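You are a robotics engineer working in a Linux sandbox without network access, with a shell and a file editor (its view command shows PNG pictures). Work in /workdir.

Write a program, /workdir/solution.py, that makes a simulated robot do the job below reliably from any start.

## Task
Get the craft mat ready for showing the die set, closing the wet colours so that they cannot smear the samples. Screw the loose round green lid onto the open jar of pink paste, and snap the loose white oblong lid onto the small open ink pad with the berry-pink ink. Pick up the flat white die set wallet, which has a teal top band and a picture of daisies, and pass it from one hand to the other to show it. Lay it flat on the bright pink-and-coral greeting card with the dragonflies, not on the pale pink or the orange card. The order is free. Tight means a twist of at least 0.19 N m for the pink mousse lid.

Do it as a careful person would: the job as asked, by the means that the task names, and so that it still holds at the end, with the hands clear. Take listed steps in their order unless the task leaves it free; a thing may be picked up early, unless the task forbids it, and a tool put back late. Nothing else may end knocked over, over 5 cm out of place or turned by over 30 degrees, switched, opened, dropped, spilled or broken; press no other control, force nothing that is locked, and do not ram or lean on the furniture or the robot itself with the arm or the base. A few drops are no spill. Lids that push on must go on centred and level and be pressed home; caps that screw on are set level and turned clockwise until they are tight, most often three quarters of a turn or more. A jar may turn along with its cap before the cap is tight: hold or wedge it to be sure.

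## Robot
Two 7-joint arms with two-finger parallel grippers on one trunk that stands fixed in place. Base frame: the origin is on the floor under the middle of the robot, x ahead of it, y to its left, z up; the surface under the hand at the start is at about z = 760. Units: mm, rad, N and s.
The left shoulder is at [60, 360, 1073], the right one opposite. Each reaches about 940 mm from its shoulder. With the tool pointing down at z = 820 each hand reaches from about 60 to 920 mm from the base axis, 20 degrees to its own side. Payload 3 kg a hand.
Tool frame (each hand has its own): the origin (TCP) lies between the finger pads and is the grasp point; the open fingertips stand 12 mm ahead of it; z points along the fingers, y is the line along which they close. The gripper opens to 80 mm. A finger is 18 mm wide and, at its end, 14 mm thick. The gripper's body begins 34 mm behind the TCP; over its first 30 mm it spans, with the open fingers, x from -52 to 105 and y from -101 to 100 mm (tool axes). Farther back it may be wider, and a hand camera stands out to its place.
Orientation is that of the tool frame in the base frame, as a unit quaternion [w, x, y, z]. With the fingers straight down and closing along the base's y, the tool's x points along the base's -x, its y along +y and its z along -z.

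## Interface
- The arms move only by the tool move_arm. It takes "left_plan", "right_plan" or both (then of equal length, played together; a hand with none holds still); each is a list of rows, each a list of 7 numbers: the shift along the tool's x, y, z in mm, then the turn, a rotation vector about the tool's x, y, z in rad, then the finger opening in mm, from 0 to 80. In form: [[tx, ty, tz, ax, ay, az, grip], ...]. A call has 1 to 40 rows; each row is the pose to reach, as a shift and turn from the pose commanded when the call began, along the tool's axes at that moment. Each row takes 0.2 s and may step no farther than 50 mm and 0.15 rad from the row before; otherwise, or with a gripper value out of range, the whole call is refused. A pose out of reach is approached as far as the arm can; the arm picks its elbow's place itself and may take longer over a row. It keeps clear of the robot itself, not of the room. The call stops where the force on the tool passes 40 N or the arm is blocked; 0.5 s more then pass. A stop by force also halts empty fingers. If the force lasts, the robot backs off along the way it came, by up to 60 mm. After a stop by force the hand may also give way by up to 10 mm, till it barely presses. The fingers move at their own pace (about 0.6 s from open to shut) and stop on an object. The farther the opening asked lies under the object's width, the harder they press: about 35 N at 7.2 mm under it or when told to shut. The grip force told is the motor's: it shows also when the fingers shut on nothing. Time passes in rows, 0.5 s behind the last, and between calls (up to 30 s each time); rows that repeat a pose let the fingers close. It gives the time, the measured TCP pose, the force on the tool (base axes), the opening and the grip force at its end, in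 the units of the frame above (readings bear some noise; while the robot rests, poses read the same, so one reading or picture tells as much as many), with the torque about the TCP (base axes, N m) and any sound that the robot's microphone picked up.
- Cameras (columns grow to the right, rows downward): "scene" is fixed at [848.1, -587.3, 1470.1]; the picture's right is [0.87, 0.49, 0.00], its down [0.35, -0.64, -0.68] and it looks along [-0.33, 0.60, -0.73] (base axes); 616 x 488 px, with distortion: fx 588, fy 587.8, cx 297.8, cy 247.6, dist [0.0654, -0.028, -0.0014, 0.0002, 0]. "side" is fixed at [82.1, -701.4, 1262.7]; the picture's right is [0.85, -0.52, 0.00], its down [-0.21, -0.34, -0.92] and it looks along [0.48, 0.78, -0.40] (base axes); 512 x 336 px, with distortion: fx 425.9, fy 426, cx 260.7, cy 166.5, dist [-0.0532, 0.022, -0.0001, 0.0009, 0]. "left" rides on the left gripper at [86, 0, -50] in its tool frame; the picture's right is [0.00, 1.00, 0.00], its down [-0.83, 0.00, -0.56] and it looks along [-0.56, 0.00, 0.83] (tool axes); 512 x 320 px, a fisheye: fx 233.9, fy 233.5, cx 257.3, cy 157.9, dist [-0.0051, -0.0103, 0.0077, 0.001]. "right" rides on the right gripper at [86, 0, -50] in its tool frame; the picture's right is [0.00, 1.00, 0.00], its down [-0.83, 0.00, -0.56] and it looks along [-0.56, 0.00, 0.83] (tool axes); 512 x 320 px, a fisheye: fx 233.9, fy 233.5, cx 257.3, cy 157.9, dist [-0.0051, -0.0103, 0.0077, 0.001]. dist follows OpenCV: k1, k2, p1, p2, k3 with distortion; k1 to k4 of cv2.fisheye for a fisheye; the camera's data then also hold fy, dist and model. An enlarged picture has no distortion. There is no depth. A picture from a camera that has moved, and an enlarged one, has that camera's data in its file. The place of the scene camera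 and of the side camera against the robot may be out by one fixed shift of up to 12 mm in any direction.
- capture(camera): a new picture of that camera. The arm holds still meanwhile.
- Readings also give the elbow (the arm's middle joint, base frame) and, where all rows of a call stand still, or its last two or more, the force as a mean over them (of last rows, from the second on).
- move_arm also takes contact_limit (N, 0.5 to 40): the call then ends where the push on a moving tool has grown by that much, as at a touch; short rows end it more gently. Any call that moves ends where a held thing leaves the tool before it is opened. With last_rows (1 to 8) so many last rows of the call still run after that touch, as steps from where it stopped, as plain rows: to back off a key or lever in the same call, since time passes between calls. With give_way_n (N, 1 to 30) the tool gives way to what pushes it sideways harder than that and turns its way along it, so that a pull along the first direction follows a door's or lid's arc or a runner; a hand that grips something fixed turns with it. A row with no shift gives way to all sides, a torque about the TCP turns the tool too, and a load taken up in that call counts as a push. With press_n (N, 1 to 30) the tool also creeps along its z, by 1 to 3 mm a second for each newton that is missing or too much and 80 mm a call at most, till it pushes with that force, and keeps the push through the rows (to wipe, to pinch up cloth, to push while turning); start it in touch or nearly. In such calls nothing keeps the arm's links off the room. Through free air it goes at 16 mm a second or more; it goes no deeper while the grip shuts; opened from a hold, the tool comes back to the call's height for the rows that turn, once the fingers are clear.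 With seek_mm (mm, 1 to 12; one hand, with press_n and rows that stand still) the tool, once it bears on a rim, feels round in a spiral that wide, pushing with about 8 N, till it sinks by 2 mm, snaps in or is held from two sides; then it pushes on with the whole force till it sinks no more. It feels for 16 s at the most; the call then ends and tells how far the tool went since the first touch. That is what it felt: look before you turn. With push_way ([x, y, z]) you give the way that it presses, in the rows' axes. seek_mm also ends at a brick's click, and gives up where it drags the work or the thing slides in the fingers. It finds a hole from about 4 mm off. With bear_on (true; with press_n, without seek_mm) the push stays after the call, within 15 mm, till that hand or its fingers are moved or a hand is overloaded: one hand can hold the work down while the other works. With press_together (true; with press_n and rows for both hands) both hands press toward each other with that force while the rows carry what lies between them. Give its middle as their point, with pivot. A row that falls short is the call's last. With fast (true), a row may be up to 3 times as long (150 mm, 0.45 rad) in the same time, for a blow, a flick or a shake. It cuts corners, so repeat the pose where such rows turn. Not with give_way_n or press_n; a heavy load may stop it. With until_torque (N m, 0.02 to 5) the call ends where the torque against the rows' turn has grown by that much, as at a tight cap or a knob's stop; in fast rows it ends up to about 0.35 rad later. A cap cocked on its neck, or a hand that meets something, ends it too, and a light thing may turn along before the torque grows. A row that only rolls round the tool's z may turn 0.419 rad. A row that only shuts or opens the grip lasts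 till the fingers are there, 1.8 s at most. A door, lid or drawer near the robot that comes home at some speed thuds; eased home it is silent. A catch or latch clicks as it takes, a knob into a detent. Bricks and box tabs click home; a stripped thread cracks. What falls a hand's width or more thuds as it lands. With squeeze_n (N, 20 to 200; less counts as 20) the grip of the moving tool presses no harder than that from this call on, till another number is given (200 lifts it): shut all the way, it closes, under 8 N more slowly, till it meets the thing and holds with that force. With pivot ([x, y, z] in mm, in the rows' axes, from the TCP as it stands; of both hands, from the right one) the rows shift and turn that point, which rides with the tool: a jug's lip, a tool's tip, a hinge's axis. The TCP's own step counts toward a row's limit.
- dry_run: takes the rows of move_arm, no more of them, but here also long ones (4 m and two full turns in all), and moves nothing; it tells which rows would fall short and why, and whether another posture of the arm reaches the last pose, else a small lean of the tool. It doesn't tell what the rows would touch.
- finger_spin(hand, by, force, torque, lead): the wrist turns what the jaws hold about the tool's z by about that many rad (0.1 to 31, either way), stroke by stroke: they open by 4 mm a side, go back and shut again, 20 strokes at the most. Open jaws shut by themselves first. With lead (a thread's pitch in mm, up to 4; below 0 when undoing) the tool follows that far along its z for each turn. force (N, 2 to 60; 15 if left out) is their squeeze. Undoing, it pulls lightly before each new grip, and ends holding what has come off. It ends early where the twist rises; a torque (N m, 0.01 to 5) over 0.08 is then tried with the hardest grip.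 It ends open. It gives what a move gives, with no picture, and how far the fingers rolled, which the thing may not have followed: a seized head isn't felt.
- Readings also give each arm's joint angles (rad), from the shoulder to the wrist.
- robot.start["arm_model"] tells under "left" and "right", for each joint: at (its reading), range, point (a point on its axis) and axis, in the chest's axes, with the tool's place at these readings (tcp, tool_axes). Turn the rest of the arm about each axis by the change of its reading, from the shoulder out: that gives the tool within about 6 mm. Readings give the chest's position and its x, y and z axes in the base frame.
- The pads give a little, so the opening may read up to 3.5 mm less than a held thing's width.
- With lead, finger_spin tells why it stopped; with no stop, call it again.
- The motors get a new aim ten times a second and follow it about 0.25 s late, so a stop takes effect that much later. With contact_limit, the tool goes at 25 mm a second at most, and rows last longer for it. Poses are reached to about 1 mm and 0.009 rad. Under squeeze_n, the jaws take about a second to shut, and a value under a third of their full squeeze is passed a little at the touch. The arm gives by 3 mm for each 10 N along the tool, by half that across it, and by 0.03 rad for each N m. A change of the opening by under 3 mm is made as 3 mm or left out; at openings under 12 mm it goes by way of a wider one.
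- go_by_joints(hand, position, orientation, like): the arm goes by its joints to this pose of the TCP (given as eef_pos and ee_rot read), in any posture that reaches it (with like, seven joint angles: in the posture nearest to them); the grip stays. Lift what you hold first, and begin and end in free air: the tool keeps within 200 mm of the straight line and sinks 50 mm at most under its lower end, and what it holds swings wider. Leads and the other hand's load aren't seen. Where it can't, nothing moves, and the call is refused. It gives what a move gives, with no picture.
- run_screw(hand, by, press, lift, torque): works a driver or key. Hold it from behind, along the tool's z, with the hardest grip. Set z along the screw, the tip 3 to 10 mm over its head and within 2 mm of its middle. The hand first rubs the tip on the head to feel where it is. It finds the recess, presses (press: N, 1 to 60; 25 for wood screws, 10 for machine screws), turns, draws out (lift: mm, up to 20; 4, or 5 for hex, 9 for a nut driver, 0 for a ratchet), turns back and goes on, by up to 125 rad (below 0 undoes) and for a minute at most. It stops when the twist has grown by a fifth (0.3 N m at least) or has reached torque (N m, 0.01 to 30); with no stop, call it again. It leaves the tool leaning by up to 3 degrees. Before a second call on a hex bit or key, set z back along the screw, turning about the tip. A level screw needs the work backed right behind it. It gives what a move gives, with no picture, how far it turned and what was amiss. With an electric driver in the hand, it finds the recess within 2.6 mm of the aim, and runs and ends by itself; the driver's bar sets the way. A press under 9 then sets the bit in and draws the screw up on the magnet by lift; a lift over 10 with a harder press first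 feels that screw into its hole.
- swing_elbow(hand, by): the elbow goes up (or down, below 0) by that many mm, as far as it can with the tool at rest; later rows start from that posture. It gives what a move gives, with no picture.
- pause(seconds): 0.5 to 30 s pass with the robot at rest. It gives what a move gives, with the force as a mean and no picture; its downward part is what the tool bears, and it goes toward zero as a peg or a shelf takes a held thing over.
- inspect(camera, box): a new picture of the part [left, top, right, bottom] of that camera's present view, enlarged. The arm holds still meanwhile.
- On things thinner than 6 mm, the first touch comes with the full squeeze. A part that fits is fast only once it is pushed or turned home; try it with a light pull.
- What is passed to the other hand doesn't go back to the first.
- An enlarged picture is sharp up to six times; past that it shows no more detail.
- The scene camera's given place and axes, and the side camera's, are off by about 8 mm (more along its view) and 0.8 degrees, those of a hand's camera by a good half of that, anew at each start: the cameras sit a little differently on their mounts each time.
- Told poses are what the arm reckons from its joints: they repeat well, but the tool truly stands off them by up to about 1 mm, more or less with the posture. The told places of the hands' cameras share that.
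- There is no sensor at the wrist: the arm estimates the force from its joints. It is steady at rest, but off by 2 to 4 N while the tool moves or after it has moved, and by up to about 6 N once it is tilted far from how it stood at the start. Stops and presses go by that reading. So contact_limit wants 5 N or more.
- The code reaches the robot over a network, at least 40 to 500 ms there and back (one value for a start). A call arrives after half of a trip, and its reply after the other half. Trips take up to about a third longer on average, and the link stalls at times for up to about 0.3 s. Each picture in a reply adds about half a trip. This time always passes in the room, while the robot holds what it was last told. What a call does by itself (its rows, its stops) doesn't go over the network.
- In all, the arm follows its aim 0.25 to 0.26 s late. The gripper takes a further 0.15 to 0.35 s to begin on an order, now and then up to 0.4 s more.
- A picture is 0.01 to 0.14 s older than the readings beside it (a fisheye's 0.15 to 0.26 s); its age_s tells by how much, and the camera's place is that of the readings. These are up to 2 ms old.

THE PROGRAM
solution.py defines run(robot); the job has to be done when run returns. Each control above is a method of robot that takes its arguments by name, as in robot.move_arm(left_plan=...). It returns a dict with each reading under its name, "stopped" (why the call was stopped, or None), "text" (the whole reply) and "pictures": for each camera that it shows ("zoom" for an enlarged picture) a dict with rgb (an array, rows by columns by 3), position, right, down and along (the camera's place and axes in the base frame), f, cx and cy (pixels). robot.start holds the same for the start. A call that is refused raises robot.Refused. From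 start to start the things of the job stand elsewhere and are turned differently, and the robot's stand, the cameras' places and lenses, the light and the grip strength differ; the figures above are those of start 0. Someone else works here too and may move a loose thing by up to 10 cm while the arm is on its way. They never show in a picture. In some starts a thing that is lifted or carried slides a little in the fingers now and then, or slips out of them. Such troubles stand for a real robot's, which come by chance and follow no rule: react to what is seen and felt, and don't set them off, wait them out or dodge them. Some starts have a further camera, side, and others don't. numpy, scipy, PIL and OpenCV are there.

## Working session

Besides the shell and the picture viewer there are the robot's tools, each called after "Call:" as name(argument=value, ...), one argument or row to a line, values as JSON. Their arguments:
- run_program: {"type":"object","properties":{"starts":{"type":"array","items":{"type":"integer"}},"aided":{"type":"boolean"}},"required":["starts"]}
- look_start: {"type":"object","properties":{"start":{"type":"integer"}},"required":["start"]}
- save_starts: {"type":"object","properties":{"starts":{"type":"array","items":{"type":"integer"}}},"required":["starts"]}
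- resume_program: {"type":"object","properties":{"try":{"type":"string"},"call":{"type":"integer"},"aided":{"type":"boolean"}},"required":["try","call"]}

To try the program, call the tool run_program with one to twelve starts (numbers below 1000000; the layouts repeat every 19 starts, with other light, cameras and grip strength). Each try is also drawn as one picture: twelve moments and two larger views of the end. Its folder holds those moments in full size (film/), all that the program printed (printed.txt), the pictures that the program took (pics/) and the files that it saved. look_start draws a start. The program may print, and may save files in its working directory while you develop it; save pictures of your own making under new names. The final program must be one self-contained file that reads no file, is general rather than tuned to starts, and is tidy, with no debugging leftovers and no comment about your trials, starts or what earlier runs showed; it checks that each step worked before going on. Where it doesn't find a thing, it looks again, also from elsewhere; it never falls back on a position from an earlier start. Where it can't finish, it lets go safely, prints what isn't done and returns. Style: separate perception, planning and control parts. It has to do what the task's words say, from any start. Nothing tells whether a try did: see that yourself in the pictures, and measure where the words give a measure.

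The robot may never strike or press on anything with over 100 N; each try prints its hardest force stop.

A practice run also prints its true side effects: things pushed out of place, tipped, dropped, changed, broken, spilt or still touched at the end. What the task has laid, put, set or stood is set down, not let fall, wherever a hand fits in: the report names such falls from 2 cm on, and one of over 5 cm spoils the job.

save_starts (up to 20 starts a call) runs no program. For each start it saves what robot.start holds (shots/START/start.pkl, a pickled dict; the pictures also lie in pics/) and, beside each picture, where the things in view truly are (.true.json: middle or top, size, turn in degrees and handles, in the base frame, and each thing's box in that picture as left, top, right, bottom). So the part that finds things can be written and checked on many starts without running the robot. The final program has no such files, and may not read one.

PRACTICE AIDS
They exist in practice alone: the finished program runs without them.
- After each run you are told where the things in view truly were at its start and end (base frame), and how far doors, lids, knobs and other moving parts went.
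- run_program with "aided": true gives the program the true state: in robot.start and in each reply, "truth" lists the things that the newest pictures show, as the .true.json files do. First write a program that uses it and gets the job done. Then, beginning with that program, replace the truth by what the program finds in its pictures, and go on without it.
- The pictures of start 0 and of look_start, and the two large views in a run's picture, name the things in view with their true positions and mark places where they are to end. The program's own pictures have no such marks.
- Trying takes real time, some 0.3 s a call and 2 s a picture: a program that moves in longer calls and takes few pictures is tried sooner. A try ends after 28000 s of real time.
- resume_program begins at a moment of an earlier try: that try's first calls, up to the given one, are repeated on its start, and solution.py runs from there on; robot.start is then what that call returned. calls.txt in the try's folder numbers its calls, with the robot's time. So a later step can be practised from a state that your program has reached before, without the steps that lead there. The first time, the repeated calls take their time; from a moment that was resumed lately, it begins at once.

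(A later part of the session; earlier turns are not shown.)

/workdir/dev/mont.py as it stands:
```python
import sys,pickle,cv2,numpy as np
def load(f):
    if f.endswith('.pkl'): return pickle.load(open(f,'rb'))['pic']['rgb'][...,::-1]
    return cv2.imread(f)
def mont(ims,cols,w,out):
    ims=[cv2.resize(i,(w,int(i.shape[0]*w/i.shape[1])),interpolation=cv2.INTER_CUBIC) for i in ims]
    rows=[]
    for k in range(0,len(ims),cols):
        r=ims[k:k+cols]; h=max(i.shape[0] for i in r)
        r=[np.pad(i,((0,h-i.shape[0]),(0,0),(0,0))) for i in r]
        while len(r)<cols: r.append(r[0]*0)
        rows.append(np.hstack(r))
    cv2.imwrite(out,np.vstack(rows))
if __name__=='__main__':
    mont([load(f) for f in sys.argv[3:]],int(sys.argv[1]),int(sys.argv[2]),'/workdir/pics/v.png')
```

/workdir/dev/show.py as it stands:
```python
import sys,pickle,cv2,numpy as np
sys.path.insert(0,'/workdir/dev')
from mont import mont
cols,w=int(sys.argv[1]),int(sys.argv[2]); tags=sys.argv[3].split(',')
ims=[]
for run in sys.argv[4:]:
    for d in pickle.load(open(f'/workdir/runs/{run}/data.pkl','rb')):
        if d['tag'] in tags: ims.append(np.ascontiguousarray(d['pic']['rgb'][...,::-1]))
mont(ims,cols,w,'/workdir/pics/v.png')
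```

View /workdir/pics/v.png

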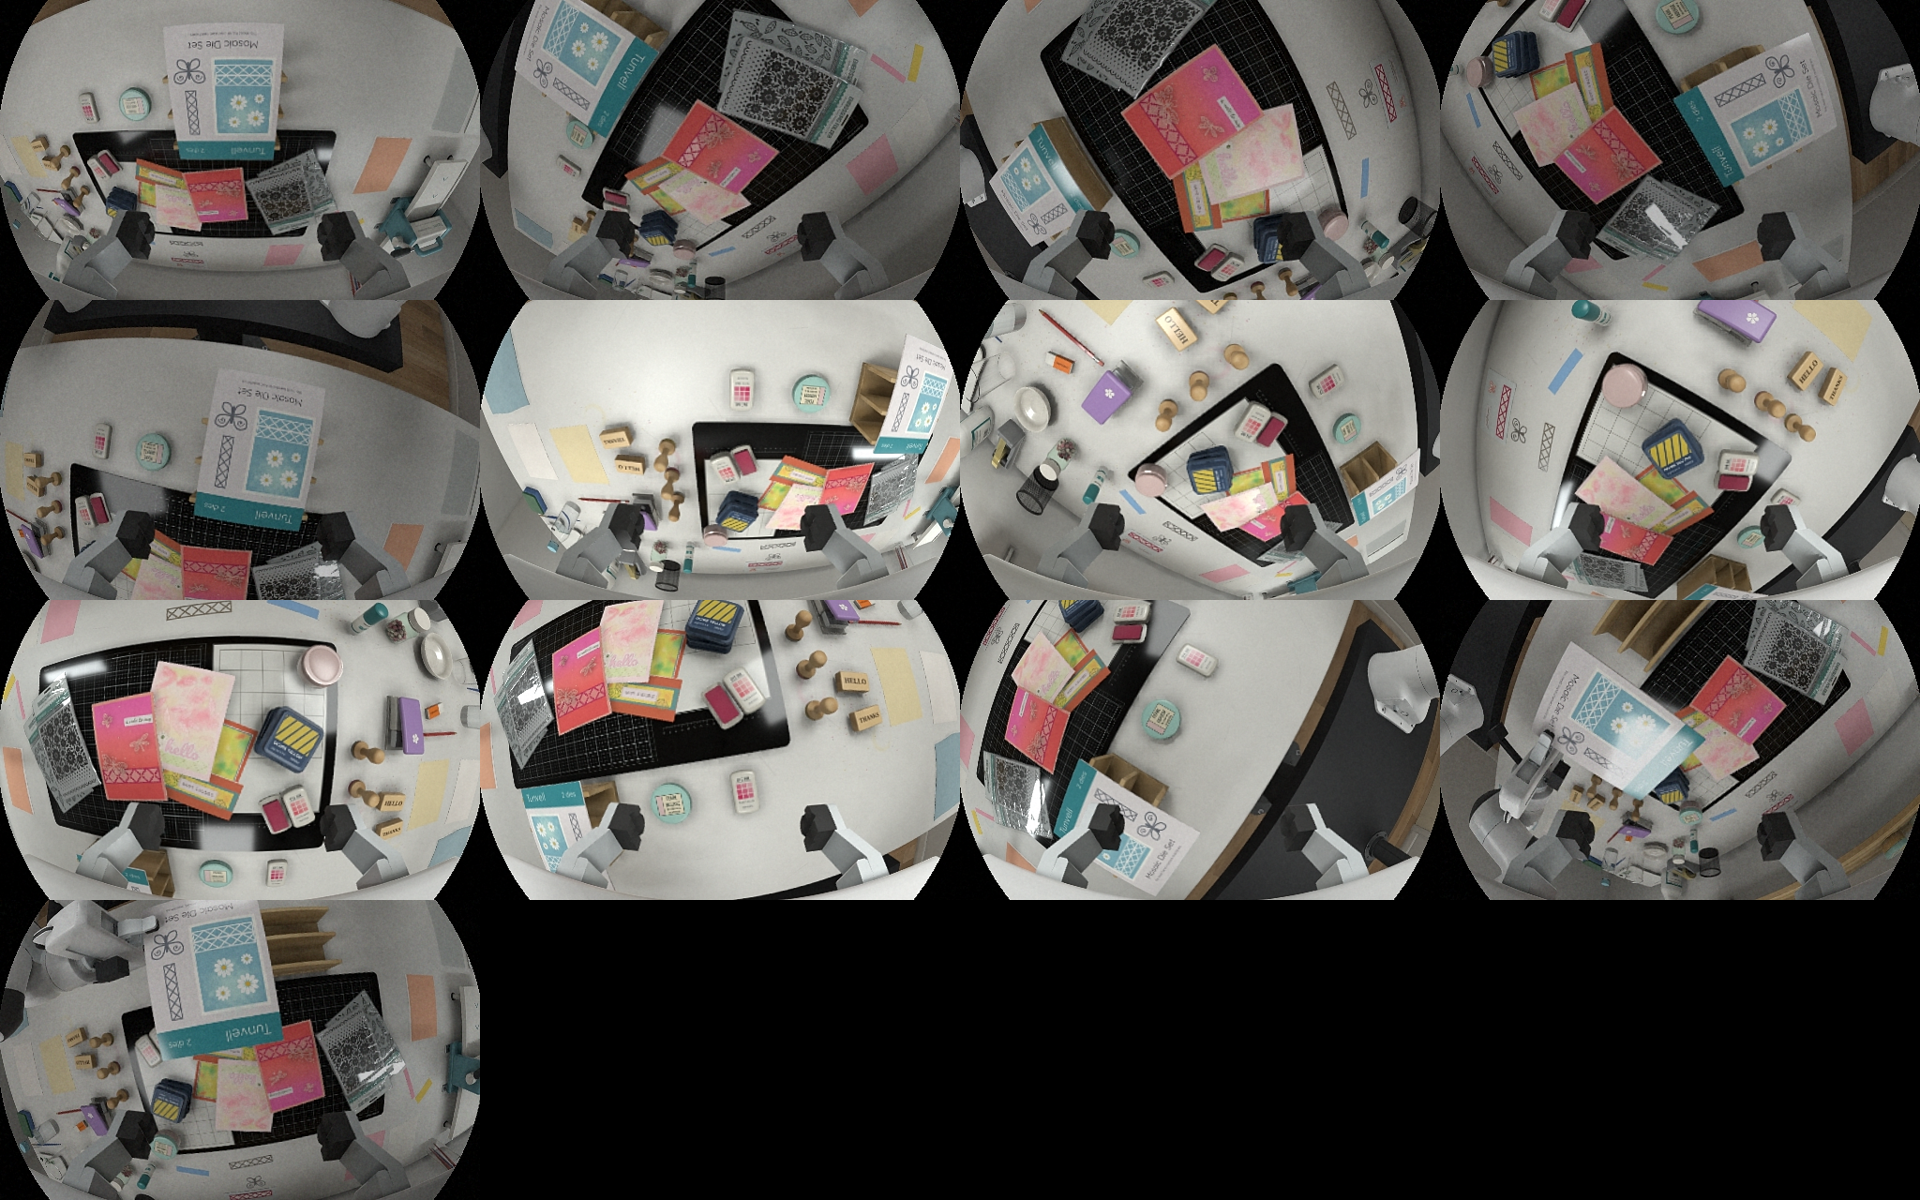

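Call:
run_program(
  starts=[38,41,44,46,49,55],
  aided=true,
)

```text
start 38: the program ran to its end; ended at 126 s after 104 calls; force stops 0; side effects: die wallet is still touched; die wallet cover is still touched; picture: runs/008_start38/film.png
truly, at the start (base frame, mm): pink mousse jar middle [786.0, -202.0, 784.0], turned 152.0 degrees; pink dye ink pad middle [539.0, -157.0, 773.0], turned -66.0 degrees; die set wallet middle [362.0, 130.0, 848.0], turned -90.0 degrees; dragonfly greeting card middle [646.0, 99.0, 769.0], turned -85.0 degrees; die wallet cover middle [362.0, 130.0, 850.0], turned to -0.0 degrees (shut 0.0, open 178.0); wooden card rack middle [390.0, 130.0, 803.0], turned -90.0 degrees; flower folder flap middle [639.0, 254.0, 774.0], turned to -0.0 degrees (shut 0.0, open 178.0); leaf folder flap middle [607.0, 289.0, 769.0], turned to -0.0 degrees (shut 0.0, open 178.0); flower embossing folder middle [639.0, 254.0, 772.0], turned -68.0 degrees; leaf embossing folder middle [607.0, 289.0, 767.0], turned -59.0 degrees; yellow blending tool middle [510.0, -305.0, 796.0], turned -90.0 degrees; pink blending tool middle [580.0, -305.0, 796.0], turned -90.0 degrees; dragonfly greeting card front middle [646.0, 99.0, 771.0], turned to -0.0 degrees (shut 0.0, open 178.0); wooden stamp middle [550.0, -390.0, 772.0], turned -96.0 degrees; leaf folder sleeve middle [634.0, 305.0, 768.0], turned -59.0 degrees; flower folder sleeve middle [669.0, 266.0, 773.0], turned -68.0 degrees
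truly, at the end (base frame, mm): pink mousse jar middle [786.0, -202.0, 784.0], turned 152.0 degrees; pink dye ink pad middle [541.0, -156.0, 773.0], turned -66.0 degrees; die set wallet middle [501.0, 33.0, 959.0], turned -91.0 degrees; dragonfly greeting card middle [646.0, 99.0, 769.0], turned -85.0 degrees; die wallet cover middle [501.0, 33.0, 961.0], turned to -0.1 degrees (shut 0.0, open 178.0); wooden card rack middle [390.0, 130.0, 803.0], turned -90.0 degrees; pink dye pad lid middle [541.0, -156.0, 778.0], turned -66.0 degrees; orange card flap middle [585.0, -25.0, 768.0], turned to -0.0 degrees (shut 0.0, open 178.0); coral dye pad lid middle [556.0, -194.0, 778.0], turned -66.0 degrees; orange greeting card middle [627.0, -38.0, 767.0], turned -111.0 degrees; coral dye ink pad middle [556.0, -194.0, 773.0], turned -66.0 degrees; glass craft mat middle [645.0, 47.0, 763.0], turned -90.0 degrees; yellow pigment pad lid middle [669.0, -168.0, 815.0], turned -119.0 degrees; dragonfly greeting card front middle [646.0, 99.0, 771.0], turned to -0.0 degrees (shut 0.0, open 178.0); yellow pigment ink pad middle [669.0, -168.0, 809.0], turned -119.0 degrees; red pigment pad lid middle [670.0, -166.0, 797.0], turned -114.0 degrees
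truly, parts that move: die wallet cover turns from 0 (shut) to 178 (open) degrees: -0 at the start, -0.1 to -0 on the way, -0.1 at the end; flower folder flap turns from 0 (shut) to 178 (open) degrees: -0 at the start, -0 to -0 on the way, -0 at the end; leaf folder flap turns from 0 (shut) to 178 (open) degrees: -0 at the start, -0 to -0 on the way, -0 at the end; dragonfly greeting card front turns from 0 (shut) to 178 (open) degrees: -0 at the start, -0 to -0 on the way, -0 at the end; punch lever turns from 0 (shut) to 15 (open) degrees: -0 at the start, -0 to -0 on the way, -0 at the end; pale pink greeting card front turns from 0 (shut) to 178 (open) degrees: -0 at the start, -0 to -0 on the way, -0 at the end; orange card flap turns from 0 (shut) to 178 (open) degrees: -0 at the start, -0 to -0 on the way, -0 at the end; peach card blank front turns from 0 (shut) to 178 (open) degrees: 2.4 at the start, 2.4 to 2.4 on the way, 2.4 at the end
STOP stopped in row 9 (right hand): the force on the tool changed by as much as was asked; the commanded pose now lies on the row's line, as far along as the tool got
STOP stopped in row 12 (right hand): the force on the tool changed by as much as was asked; the commanded pose now lies on the row's line, as far along as the tool got

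start 41: the program ran to its end; ended at 156 s after 104 calls; force stops 0; side effects: die wallet is still touched; die wallet cover is still touched; picture: runs/008_start41/film.png
truly, at the start (base frame, mm): pink mousse jar middle [771.0, -224.0, 784.0], turned 90.0 degrees; pink dye ink pad middle [539.0, -157.0, 773.0], turned -66.0 degrees; die set wallet middle [362.0, 130.0, 848.0], turned -90.0 degrees; dragonfly greeting card middle [646.0, 99.0, 769.0], turned -85.0 degrees; yellow blending tool middle [510.0, -305.0, 796.0], turned -90.0 degrees; pink blending tool middle [580.0, -305.0, 796.0], turned -90.0 degrees; coral dye pad lid middle [556.0, -194.0, 778.0], turned -66.0 degrees; coral dye ink pad middle [556.0, -194.0, 773.0], turned -66.0 degrees; white blending tool middle [650.0, -302.0, 796.0], turned -90.0 degrees; yellow pigment pad lid middle [669.0, -168.0, 815.0], turned -119.0 degrees; wooden stamp middle [550.0, -390.0, 772.0], turned -96.0 degrees; yellow pigment ink pad middle [669.0, -168.0, 809.0], turned -119.0 degrees; die wallet cover middle [362.0, 130.0, 850.0], turned to -0.0 degrees (shut 0.0, open 178.0); wooden stamp middle [485.0, -405.0, 772.0], turned -82.0 degrees; red pigment pad lid middle [670.0, -166.0, 797.0], turned -114.0 degrees; red pigment ink pad middle [670.0, -166.0, 791.0], turned -114.0 degrees
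truly, at the end (base frame, mm): pink mousse jar middle [771.0, -224.0, 784.0], turned 90.0 degrees; pink dye ink pad middle [541.0, -156.0, 773.0], turned -66.0 degrees; die set wallet middle [500.0, 34.0, 959.0], turned -90.0 degrees; dragonfly greeting card middle [646.0, 99.0, 769.0], turned -85.0 degrees; die wallet cover middle [500.0, 34.0, 961.0], turned to -0.0 degrees (shut 0.0, open 178.0); wooden card rack middle [390.0, 130.0, 803.0], turned -90.0 degrees; pink dye pad lid middle [541.0, -156.0, 778.0], turned -66.0 degrees; orange card flap middle [585.0, -25.0, 768.0], turned to -0.0 degrees (shut 0.0, open 178.0); coral dye pad lid middle [556.0, -194.0, 778.0], turned -66.0 degrees; orange greeting card middle [627.0, -38.0, 767.0], turned -111.0 degrees; coral dye ink pad middle [556.0, -194.0, 773.0], turned -66.0 degrees; glass craft mat middle [645.0, 47.0, 763.0], turned -90.0 degrees; yellow pigment pad lid middle [669.0, -168.0, 815.0], turned -119.0 degrees; dragonfly greeting card front middle [646.0, 99.0, 771.0], turned to -0.0 degrees (shut 0.0, open 178.0); yellow pigment ink pad middle [669.0, -168.0, 809.0], turned -119.0 degrees; red pigment pad lid middle [670.0, -166.0, 797.0], turned -114.0 degrees
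truly, parts that move: die wallet cover turns from 0 (shut) to 178 (open) degrees: -0 at the start, -0 to -0 on the way, -0 at the end; flower folder flap turns from 0 (shut) to 178 (open) degrees: -0 at the start, -0 to -0 on the way, -0 at the end; leaf folder flap turns from 0 (shut) to 178 (open) degrees: -0 at the start, -0 to -0 on the way, -0 at the end; dragonfly greeting card front turns from 0 (shut) to 178 (open) degrees: -0 at the start, -0 to -0 on the way, -0 at the end; punch lever turns from 0 (shut) to 15 (open) degrees: -0 at the start, -0 to -0 on the way, -0 at the end; pale pink greeting card front turns from 0 (shut) to 178 (open) degrees: -0 at the start, -0 to -0 on the way, -0 at the end; orange card flap turns from 0 (shut) to 178 (open) degrees: -0 at the start, -0 to -0 on the way, -0 at the end; peach card blank front turns from 0 (shut) to 178 (open) degrees: 2.4 at the start, 2.4 to 2.4 on the way, 2.4 at the end
STOP stopped in row 9 (right hand): the force on the tool changed by as much as was asked; the commanded pose now lies on the row's line, as far along as the tool got
STOP stopped in row 11 (right hand): the force on the tool changed by as much as was asked; the commanded pose now lies on the row's line, as far along as the tool got

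start 44: the program crashed; ended at 82 s after 77 calls; force stops 0; side effects: mousse pink/cap is still touched; picture: runs/008_start44/film.png
truly, at the start (base frame, mm): pink mousse jar middle [832.0, -60.0, 784.0], turned -138.0 degrees; pink dye ink pad middle [589.0, -57.0, 773.0], turned -66.0 degrees; die set wallet middle [413.0, 230.0, 848.0], turned -90.0 degrees; dragonfly greeting card middle [697.0, 199.0, 769.0], turned -85.0 degrees; die wallet cover middle [413.0, 230.0, 850.0], turned to -0.0 degrees (shut 0.0, open 178.0); leaf folder flap middle [657.0, 389.0, 769.0], turned to -0.0 degrees (shut 0.0, open 178.0); wooden card rack middle [440.0, 230.0, 803.0], turned -90.0 degrees; leaf embossing folder middle [657.0, 389.0, 767.0], turned -59.0 degrees; flower folder flap middle [689.0, 354.0, 774.0], turned to -0.0 degrees (shut 0.0, open 178.0); flower embossing folder middle [689.0, 354.0, 772.0], turned -68.0 degrees; yellow pigment pad lid middle [719.0, -68.0, 815.0], turned -119.0 degrees; pink blending tool middle [630.0, -205.0, 796.0], turned -90.0 degrees; white blending tool middle [700.0, -202.0, 796.0], turned -90.0 degrees; yellow pigment ink pad middle [719.0, -68.0, 809.0], turned -119.0 degrees; leaf folder sleeve middle [684.0, 405.0, 768.0], turned -59.0 degrees; yellow blending tool middle [560.0, -205.0, 796.0], turned -90.0 degrees
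truly, at the end (base frame, mm): pink mousse jar middle [832.0, -60.0, 784.0], turned -138.0 degrees; pink dye ink pad middle [591.0, -56.0, 773.0], turned -66.0 degrees; die set wallet middle [413.0, 230.0, 848.0], turned -90.0 degrees; dragonfly greeting card middle [697.0, 199.0, 769.0], turned -85.0 degrees; pink mousse lid middle [450.0, 50.0, 950.0], turned -90.0 degrees; die wallet cover middle [413.0, 230.0, 850.0], turned to -0.0 degrees (shut 0.0, open 178.0); wooden card rack middle [440.0, 230.0, 803.0], turned -90.0 degrees; pink dye pad lid middle [591.0, -56.0, 778.0], turned -66.0 degrees; orange card flap middle [635.0, 75.0, 768.0], turned to -0.0 degrees (shut 0.0, open 178.0); coral dye pad lid middle [606.0, -94.0, 778.0], turned -66.0 degrees; coral dye ink pad middle [606.0, -94.0, 773.0], turned -66.0 degrees; orange greeting card middle [677.0, 62.0, 767.0], turned -111.0 degrees; yellow blending tool middle [560.0, -205.0, 796.0], turned -90.0 degrees; yellow pigment pad lid middle [719.0, -68.0, 815.0], turned -119.0 degrees; glass craft mat middle [695.0, 147.0, 763.0], turned -90.0 degrees; yellow pigment ink pad middle [719.0, -68.0, 809.0], turned -119.0 degrees
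truly, parts that move: die wallet cover turns from 0 (shut) to 178 (open) degrees: -0 at the start, -0 to -0 on the way, -0 at the end; leaf folder flap turns from 0 (shut) to 178 (open) degrees: -0 at the start, -0 to -0 on the way, -0 at the end; flower folder flap turns from 0 (shut) to 178 (open) degrees: -0 at the start, -0 to -0 on the way, -0 at the end; punch lever turns from 0 (shut) to 15 (open) degrees: -0 at the start, -0 to -0 on the way, -0 at the end; dragonfly greeting card front turns from 0 (shut) to 178 (open) degrees: -0 at the start, -0 to -0 on the way, -0 at the end; white card blank front turns from 0 (shut) to 178 (open) degrees: 2.4 at the start, 2.4 to 2.4 on the way, 2.4 at the end; orange card flap turns from 0 (shut) to 178 (open) degrees: -0 at the start, -0 to -0 on the way, -0 at the end; pale pink greeting card front turns from 0 (shut) to 178 (open) degrees: -0 at the start, -0 to -0 on the way, -0 at the end
STOP stopped in row 10 (right hand): the force on the tool changed by as much as was asked; the commanded pose now lies on the row's line, as far along as the tool got
Traceback (most recent call last):
  File "solution.py", line 197, in run
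    travel(h,[*(jar-e*57)[:2],950],R); b.go(h,[*(jar-e*57)[:2],875]); p=snap('jar',h); zoom('jar_z',h,p,jar+[0,0,15],44); zoom('lid_held',h,p,b.pose(h)[0]-[0,0,8],44)
    ~~~~~~^^^^^^^^^^^^^^^^^^^^^^^^^^^
  File "solution.py", line 164, in travel
    r=b.joints(h,p,R,q); print(h,p,None if q is None else q,r[h+'_joint angles'],r['time'],file=log)
  File "solution.py", line 47, in joints
    r=s.call('go_by_joints',hand=h,position=[float(x) for x in p],orientation=R2q(R),**k)
  File "solution.py", line 24, in call
    r=getattr(s.r,name)(**k)
Refused: it found no way there; nothing moved

start 46: the program ran to its end; ended at 126 s after 104 calls; force stops 0; side effects: die wallet is still touched; die wallet cover is still touched; picture: runs/008_start46/film.png
truly, at the start (base frame, mm): pink mousse jar middle [853.0, -82.0, 784.0], turned -99.0 degrees; pink dye ink pad middle [589.0, -107.0, 773.0], turned -66.0 degrees; die set wallet middle [412.0, 180.0, 848.0], turned -90.0 degrees; dragonfly greeting card middle [696.0, 149.0, 769.0], turned -85.0 degrees; yellow blending tool middle [560.0, -255.0, 796.0], turned -90.0 degrees; pink blending tool middle [630.0, -255.0, 796.0], turned -90.0 degrees; coral dye pad lid middle [606.0, -144.0, 778.0], turned -66.0 degrees; coral dye ink pad middle [606.0, -144.0, 773.0], turned -66.0 degrees; yellow pigment pad lid middle [719.0, -118.0, 815.0], turned -119.0 degrees; white blending tool middle [700.0, -252.0, 796.0], turned -90.0 degrees; yellow pigment ink pad middle [719.0, -118.0, 809.0], turned -119.0 degrees; red pigment pad lid middle [720.0, -116.0, 797.0], turned -114.0 degrees; red pigment ink pad middle [720.0, -116.0, 791.0], turned -114.0 degrees; green pigment pad lid middle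 [718.0, -113.0, 779.0], turned -112.0 degrees; wooden stamp middle [600.0, -340.0, 772.0], turned -96.0 degrees; green pigment ink pad middle [718.0, -113.0, 773.0], turned -112.0 degrees
truly, at the end (base frame, mm): pink mousse jar middle [854.0, -82.0, 784.0], turned -100.0 degrees; pink dye ink pad middle [587.0, -107.0, 773.0], turned -66.0 degrees; die set wallet middle [500.0, 34.0, 959.0], turned -90.0 degrees; dragonfly greeting card middle [696.0, 149.0, 769.0], turned -85.0 degrees; die wallet cover middle [500.0, 34.0, 961.0], turned to -0.0 degrees (shut 0.0, open 178.0); pink dye pad lid middle [587.0, -107.0, 778.0], turned -66.0 degrees; wooden card rack middle [440.0, 180.0, 803.0], turned -90.0 degrees; coral dye pad lid middle [606.0, -144.0, 778.0], turned -66.0 degrees; coral dye ink pad middle [606.0, -144.0, 773.0], turned -66.0 degrees; orange card flap middle [635.0, 25.0, 768.0], turned to -0.0 degrees (shut 0.0, open 178.0); yellow blending tool middle [560.0, -255.0, 796.0], turned -90.0 degrees; orange greeting card middle [677.0, 12.0, 767.0], turned -111.0 degrees; yellow pigment pad lid middle [719.0, -118.0, 815.0], turned -119.0 degrees; yellow pigment ink pad middle [719.0, -118.0, 809.0], turned -119.0 degrees; red pigment pad lid middle [720.0, -116.0, 797.0], turned -114.0 degrees; pink blending tool middle [630.0, -255.0, 796.0], turned -90.0 degrees
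truly, parts that move: dragonfly greeting card front turns from 0 (shut) to 178 (open) degrees: -0 at the start, -0 to -0 on the way, -0 at the end; flower folder flap turns from 0 (shut) to 178 (open) degrees: -0 at the start, -0 to -0 on the way, -0 at the end; die wallet cover turns from 0 (shut) to 178 (open) degrees: -0 at the start, -0 to -0 on the way, -0 at the end; leaf folder flap turns from 0 (shut) to 178 (open) degrees: -0 at the start, -0 to -0 on the way, -0 at the end; orange card flap turns from 0 (shut) to 178 (open) degrees: -0 at the start, -0 to -0 on the way, -0 at the end; white card blank front turns from 0 (shut) to 178 (open) degrees: 2.4 at the start, 2.4 to 2.4 on the way, 2.4 at the end; pale pink greeting card front turns from 0 (shut) to 178 (open) degrees: -0 at the start, -0 to -0 on the way, -0 at the end; peach card blank front turns from 0 (shut) to 178 (open) degrees: 2.4 at the start, 2.4 to 2.4 on the way, 2.4 at the end
STOP stopped in row 10 (right hand): the force on the tool changed by as much as was asked; the commanded pose now lies on the row's line, as far along as the tool got
STOP stopped in row 11 (right hand): the force on the tool changed by as much as was asked; the commanded pose now lies on the row's line, as far along as the tool got

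start 49: the program crashed; ended at 110 s after 77 calls; force stops 0; side effects: mousse pink/cap is still touched; picture: runs/008_start49/film.png
truly, at the start (base frame, mm): pink mousse jar middle [822.0, -119.0, 784.0], turned 173.0 degrees; pink dye ink pad middle [589.0, -57.0, 773.0], turned -66.0 degrees; die set wallet middle [413.0, 230.0, 848.0], turned -90.0 degrees; dragonfly greeting card middle [697.0, 199.0, 769.0], turned -85.0 degrees; die wallet cover middle [413.0, 230.0, 850.0], turned to -0.0 degrees (shut 0.0, open 178.0); wooden card rack middle [440.0, 230.0, 803.0], turned -90.0 degrees; yellow blending tool middle [560.0, -205.0, 796.0], turned -90.0 degrees; pink blending tool middle [630.0, -205.0, 796.0], turned -90.0 degrees; coral dye pad lid middle [606.0, -94.0, 778.0], turned -66.0 degrees; coral dye ink pad middle [606.0, -94.0, 773.0], turned -66.0 degrees; white blending tool middle [700.0, -202.0, 796.0], turned -90.0 degrees; wooden stamp middle [600.0, -290.0, 772.0], turned -96.0 degrees; wooden stamp middle [535.0, -305.0, 772.0], turned -82.0 degrees; yellow pigment pad lid middle [719.0, -68.0, 815.0], turned -119.0 degrees; yellow pigment ink pad middle [719.0, -68.0, 809.0], turned -119.0 degrees; pink mousse lid middle [450.0, 50.0, 767.0], turned -90.0 degrees
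truly, at the end (base frame, mm): pink mousse jar middle [822.0, -119.0, 784.0], turned 173.0 degrees; pink dye ink pad middle [591.0, -56.0, 773.0], turned -66.0 degrees; die set wallet middle [413.0, 230.0, 848.0], turned -90.0 degrees; dragonfly greeting card middle [697.0, 199.0, 769.0], turned -85.0 degrees; pink mousse lid middle [450.0, 49.0, 950.0], turned -90.0 degrees; die wallet cover middle [413.0, 230.0, 850.0], turned to -0.0 degrees (shut 0.0, open 178.0); wooden card rack middle [440.0, 230.0, 803.0], turned -90.0 degrees; pink dye pad lid middle [591.0, -56.0, 778.0], turned -66.0 degrees; orange card flap middle [635.0, 75.0, 768.0], turned to -0.0 degrees (shut 0.0, open 178.0); coral dye pad lid middle [606.0, -94.0, 778.0], turned -66.0 degrees; coral dye ink pad middle [606.0, -94.0, 773.0], turned -66.0 degrees; orange greeting card middle [677.0, 62.0, 767.0], turned -111.0 degrees; yellow blending tool middle [560.0, -205.0, 796.0], turned -90.0 degrees; yellow pigment pad lid middle [719.0, -68.0, 815.0], turned -119.0 degrees; glass craft mat middle [695.0, 147.0, 763.0], turned -90.0 degrees; yellow pigment ink pad middle [719.0, -68.0, 809.0], turned -119.0 degrees
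truly, parts that move: die wallet cover turns from 0 (shut) to 178 (open) degrees: -0 at the start, -0 to -0 on the way, -0 at the end; dragonfly greeting card front turns from 0 (shut) to 178 (open) degrees: -0 at the start, -0 to -0 on the way, -0 at the end; orange card flap turns from 0 (shut) to 178 (open) degrees: -0 at the start, -0 to -0 on the way, -0 at the end; flower folder flap turns from 0 (shut) to 178 (open) degrees: -0 at the start, -0 to -0 on the way, -0 at the end; leaf folder flap turns from 0 (shut) to 178 (open) degrees: -0 at the start, -0 to -0 on the way, -0 at the end; white card blank front turns from 0 (shut) to 178 (open) degrees: 2.4 at the start, 2.4 to 2.4 on the way, 2.4 at the end; pale pink greeting card front turns from 0 (shut) to 178 (open) degrees: -0 at the start, -0 to -0 on the way, -0 at the end; peach card blank front turns from 0 (shut) to 178 (open) degrees: 2.4 at the start, 2.4 to 2.4 on the way, 2.4 at the end
STOP stopped in row 9 (right hand): the force on the tool changed by as much as was asked; the commanded pose now lies on the row's line, as far along as the tool got
Traceback (most recent call last):
  File "solution.py", line 197, in run
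    travel(h,[*(jar-e*57)[:2],950],R); b.go(h,[*(jar-e*57)[:2],875]); p=snap('jar',h); zoom('jar_z',h,p,jar+[0,0,15],44); zoom('lid_held',h,p,b.pose(h)[0]-[0,0,8],44)
    ~~~~~~^^^^^^^^^^^^^^^^^^^^^^^^^^^
  File "solution.py", line 164, in travel
    r=b.joints(h,p,R,q); print(h,p,None if q is None else q,r[h+'_joint angles'],r['time'],file=log)
  File "solution.py", line 47, in joints
    r=s.call('go_by_joints',hand=h,position=[float(x) for x in p],orientation=R2q(R),**k)
  File "solution.py", line 24, in call
    r=getattr(s.r,name)(**k)
Refused: it found no way there; nothing moved

start 55: the program ran to its end; ended at 114 s after 104 calls; force stops 0; side effects: die wallet is still touched; die wallet cover is still touched; picture: runs/008_start55/film.png
truly, at the start (base frame, mm): pink mousse jar middle [819.0, -81.0, 784.0], turned 3.0 degrees; pink dye ink pad middle [589.0, -107.0, 773.0], turned -66.0 degrees; die set wallet middle [412.0, 180.0, 848.0], turned -90.0 degrees; dragonfly greeting card middle [696.0, 149.0, 769.0], turned -85.0 degrees; yellow blending tool middle [560.0, -255.0, 796.0], turned -90.0 degrees; die wallet cover middle [412.0, 180.0, 850.0], turned to -0.0 degrees (shut 0.0, open 178.0); coral dye pad lid middle [606.0, -144.0, 778.0], turned -66.0 degrees; pink blending tool middle [630.0, -255.0, 796.0], turned -90.0 degrees; coral dye ink pad middle [606.0, -144.0, 773.0], turned -66.0 degrees; pink dye pad lid middle [450.0, -120.0, 766.0], turned -90.0 degrees; wooden card rack middle [440.0, 180.0, 803.0], turned -90.0 degrees; wooden stamp middle [535.0, -355.0, 772.0], turned -82.0 degrees; yellow pigment pad lid middle [719.0, -118.0, 815.0], turned -119.0 degrees; wooden stamp middle [600.0,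 -340.0, 772.0], turned -96.0 degrees; white blending tool middle [700.0, -252.0, 796.0], turned -90.0 degrees; yellow pigment ink pad middle [719.0, -118.0, 809.0], turned -119.0 degrees
truly, at the end (base frame, mm): pink mousse jar middle [820.0, -81.0, 784.0], turned 3.0 degrees; pink dye ink pad middle [591.0, -106.0, 773.0], turned -66.0 degrees; die set wallet middle [500.0, 33.0, 958.0], turned -91.0 degrees; dragonfly greeting card middle [696.0, 149.0, 769.0], turned -85.0 degrees; die wallet cover middle [500.0, 33.0, 960.0], turned to -0.0 degrees (shut 0.0, open 178.0); pink dye pad lid middle [591.0, -106.0, 778.0], turned -66.0 degrees; wooden card rack middle [440.0, 180.0, 803.0], turned -90.0 degrees; coral dye pad lid middle [606.0, -144.0, 778.0], turned -66.0 degrees; coral dye ink pad middle [606.0, -144.0, 773.0], turned -66.0 degrees; orange card flap middle [635.0, 25.0, 768.0], turned to -0.0 degrees (shut 0.0, open 178.0); yellow blending tool middle [560.0, -255.0, 796.0], turned -90.0 degrees; orange greeting card middle [677.0, 12.0, 767.0], turned -111.0 degrees; yellow pigment pad lid middle [719.0, -118.0, 815.0], turned -119.0 degrees; yellow pigment ink pad middle [719.0, -118.0, 809.0], turned -119.0 degrees; red pigment pad lid middle [720.0, -116.0, 797.0], turned -114.0 degrees; pink blending tool middle [630.0, -255.0, 796.0], turned -90.0 degrees
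truly, parts that move: die wallet cover turns from 0 (shut) to 178 (open) degrees: -0 at the start, -0 to -0 on the way, -0 at the end; dragonfly greeting card front turns from 0 (shut) to 178 (open) degrees: -0 at the start, -0 to -0 on the way, -0 at the end; flower folder flap turns from 0 (shut) to 178 (open) degrees: -0 at the start, -0 to -0 on the way, -0 at the end; orange card flap turns from 0 (shut) to 178 (open) degrees: -0 at the start, -0 to -0 on the way, -0 at the end; leaf folder flap turns from 0 (shut) to 178 (open) degrees: -0 at the start, -0 to -0 on the way, -0 at the end; white card blank front turns from 0 (shut) to 178 (open) degrees: 2.4 at the start, 2.4 to 2.4 on the way, 2.4 at the end; pale pink greeting card front turns from 0 (shut) to 178 (open) degrees: -0 at the start, -0 to -0 on the way, -0 at the end; peach card blank front turns from 0 (shut) to 178 (open) degrees: 2.4 at the start, 2.4 to 2.4 on the way, 2.4 at the end
STOP stopped in row 10 (right hand): the force on the tool changed by as much as was asked; the commanded pose now lies on the row's line, as far along as the tool got
STOP stopped in row 10 (right hand): the force on the tool changed by as much as was asked; the commanded pose now lies on the row's line, as far along as the tool got
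```

```bash
cd /workdir; python3 dev/show.py 6 320 padlid_z,padlid2_z,pad_z,padlid_held,padclosed_z,lid_z,lid2_z,jar_z,lid_held,jar2_z,jarclosed_z,wallet_side 007_start20 007_start34
```

```text
(no output)
```

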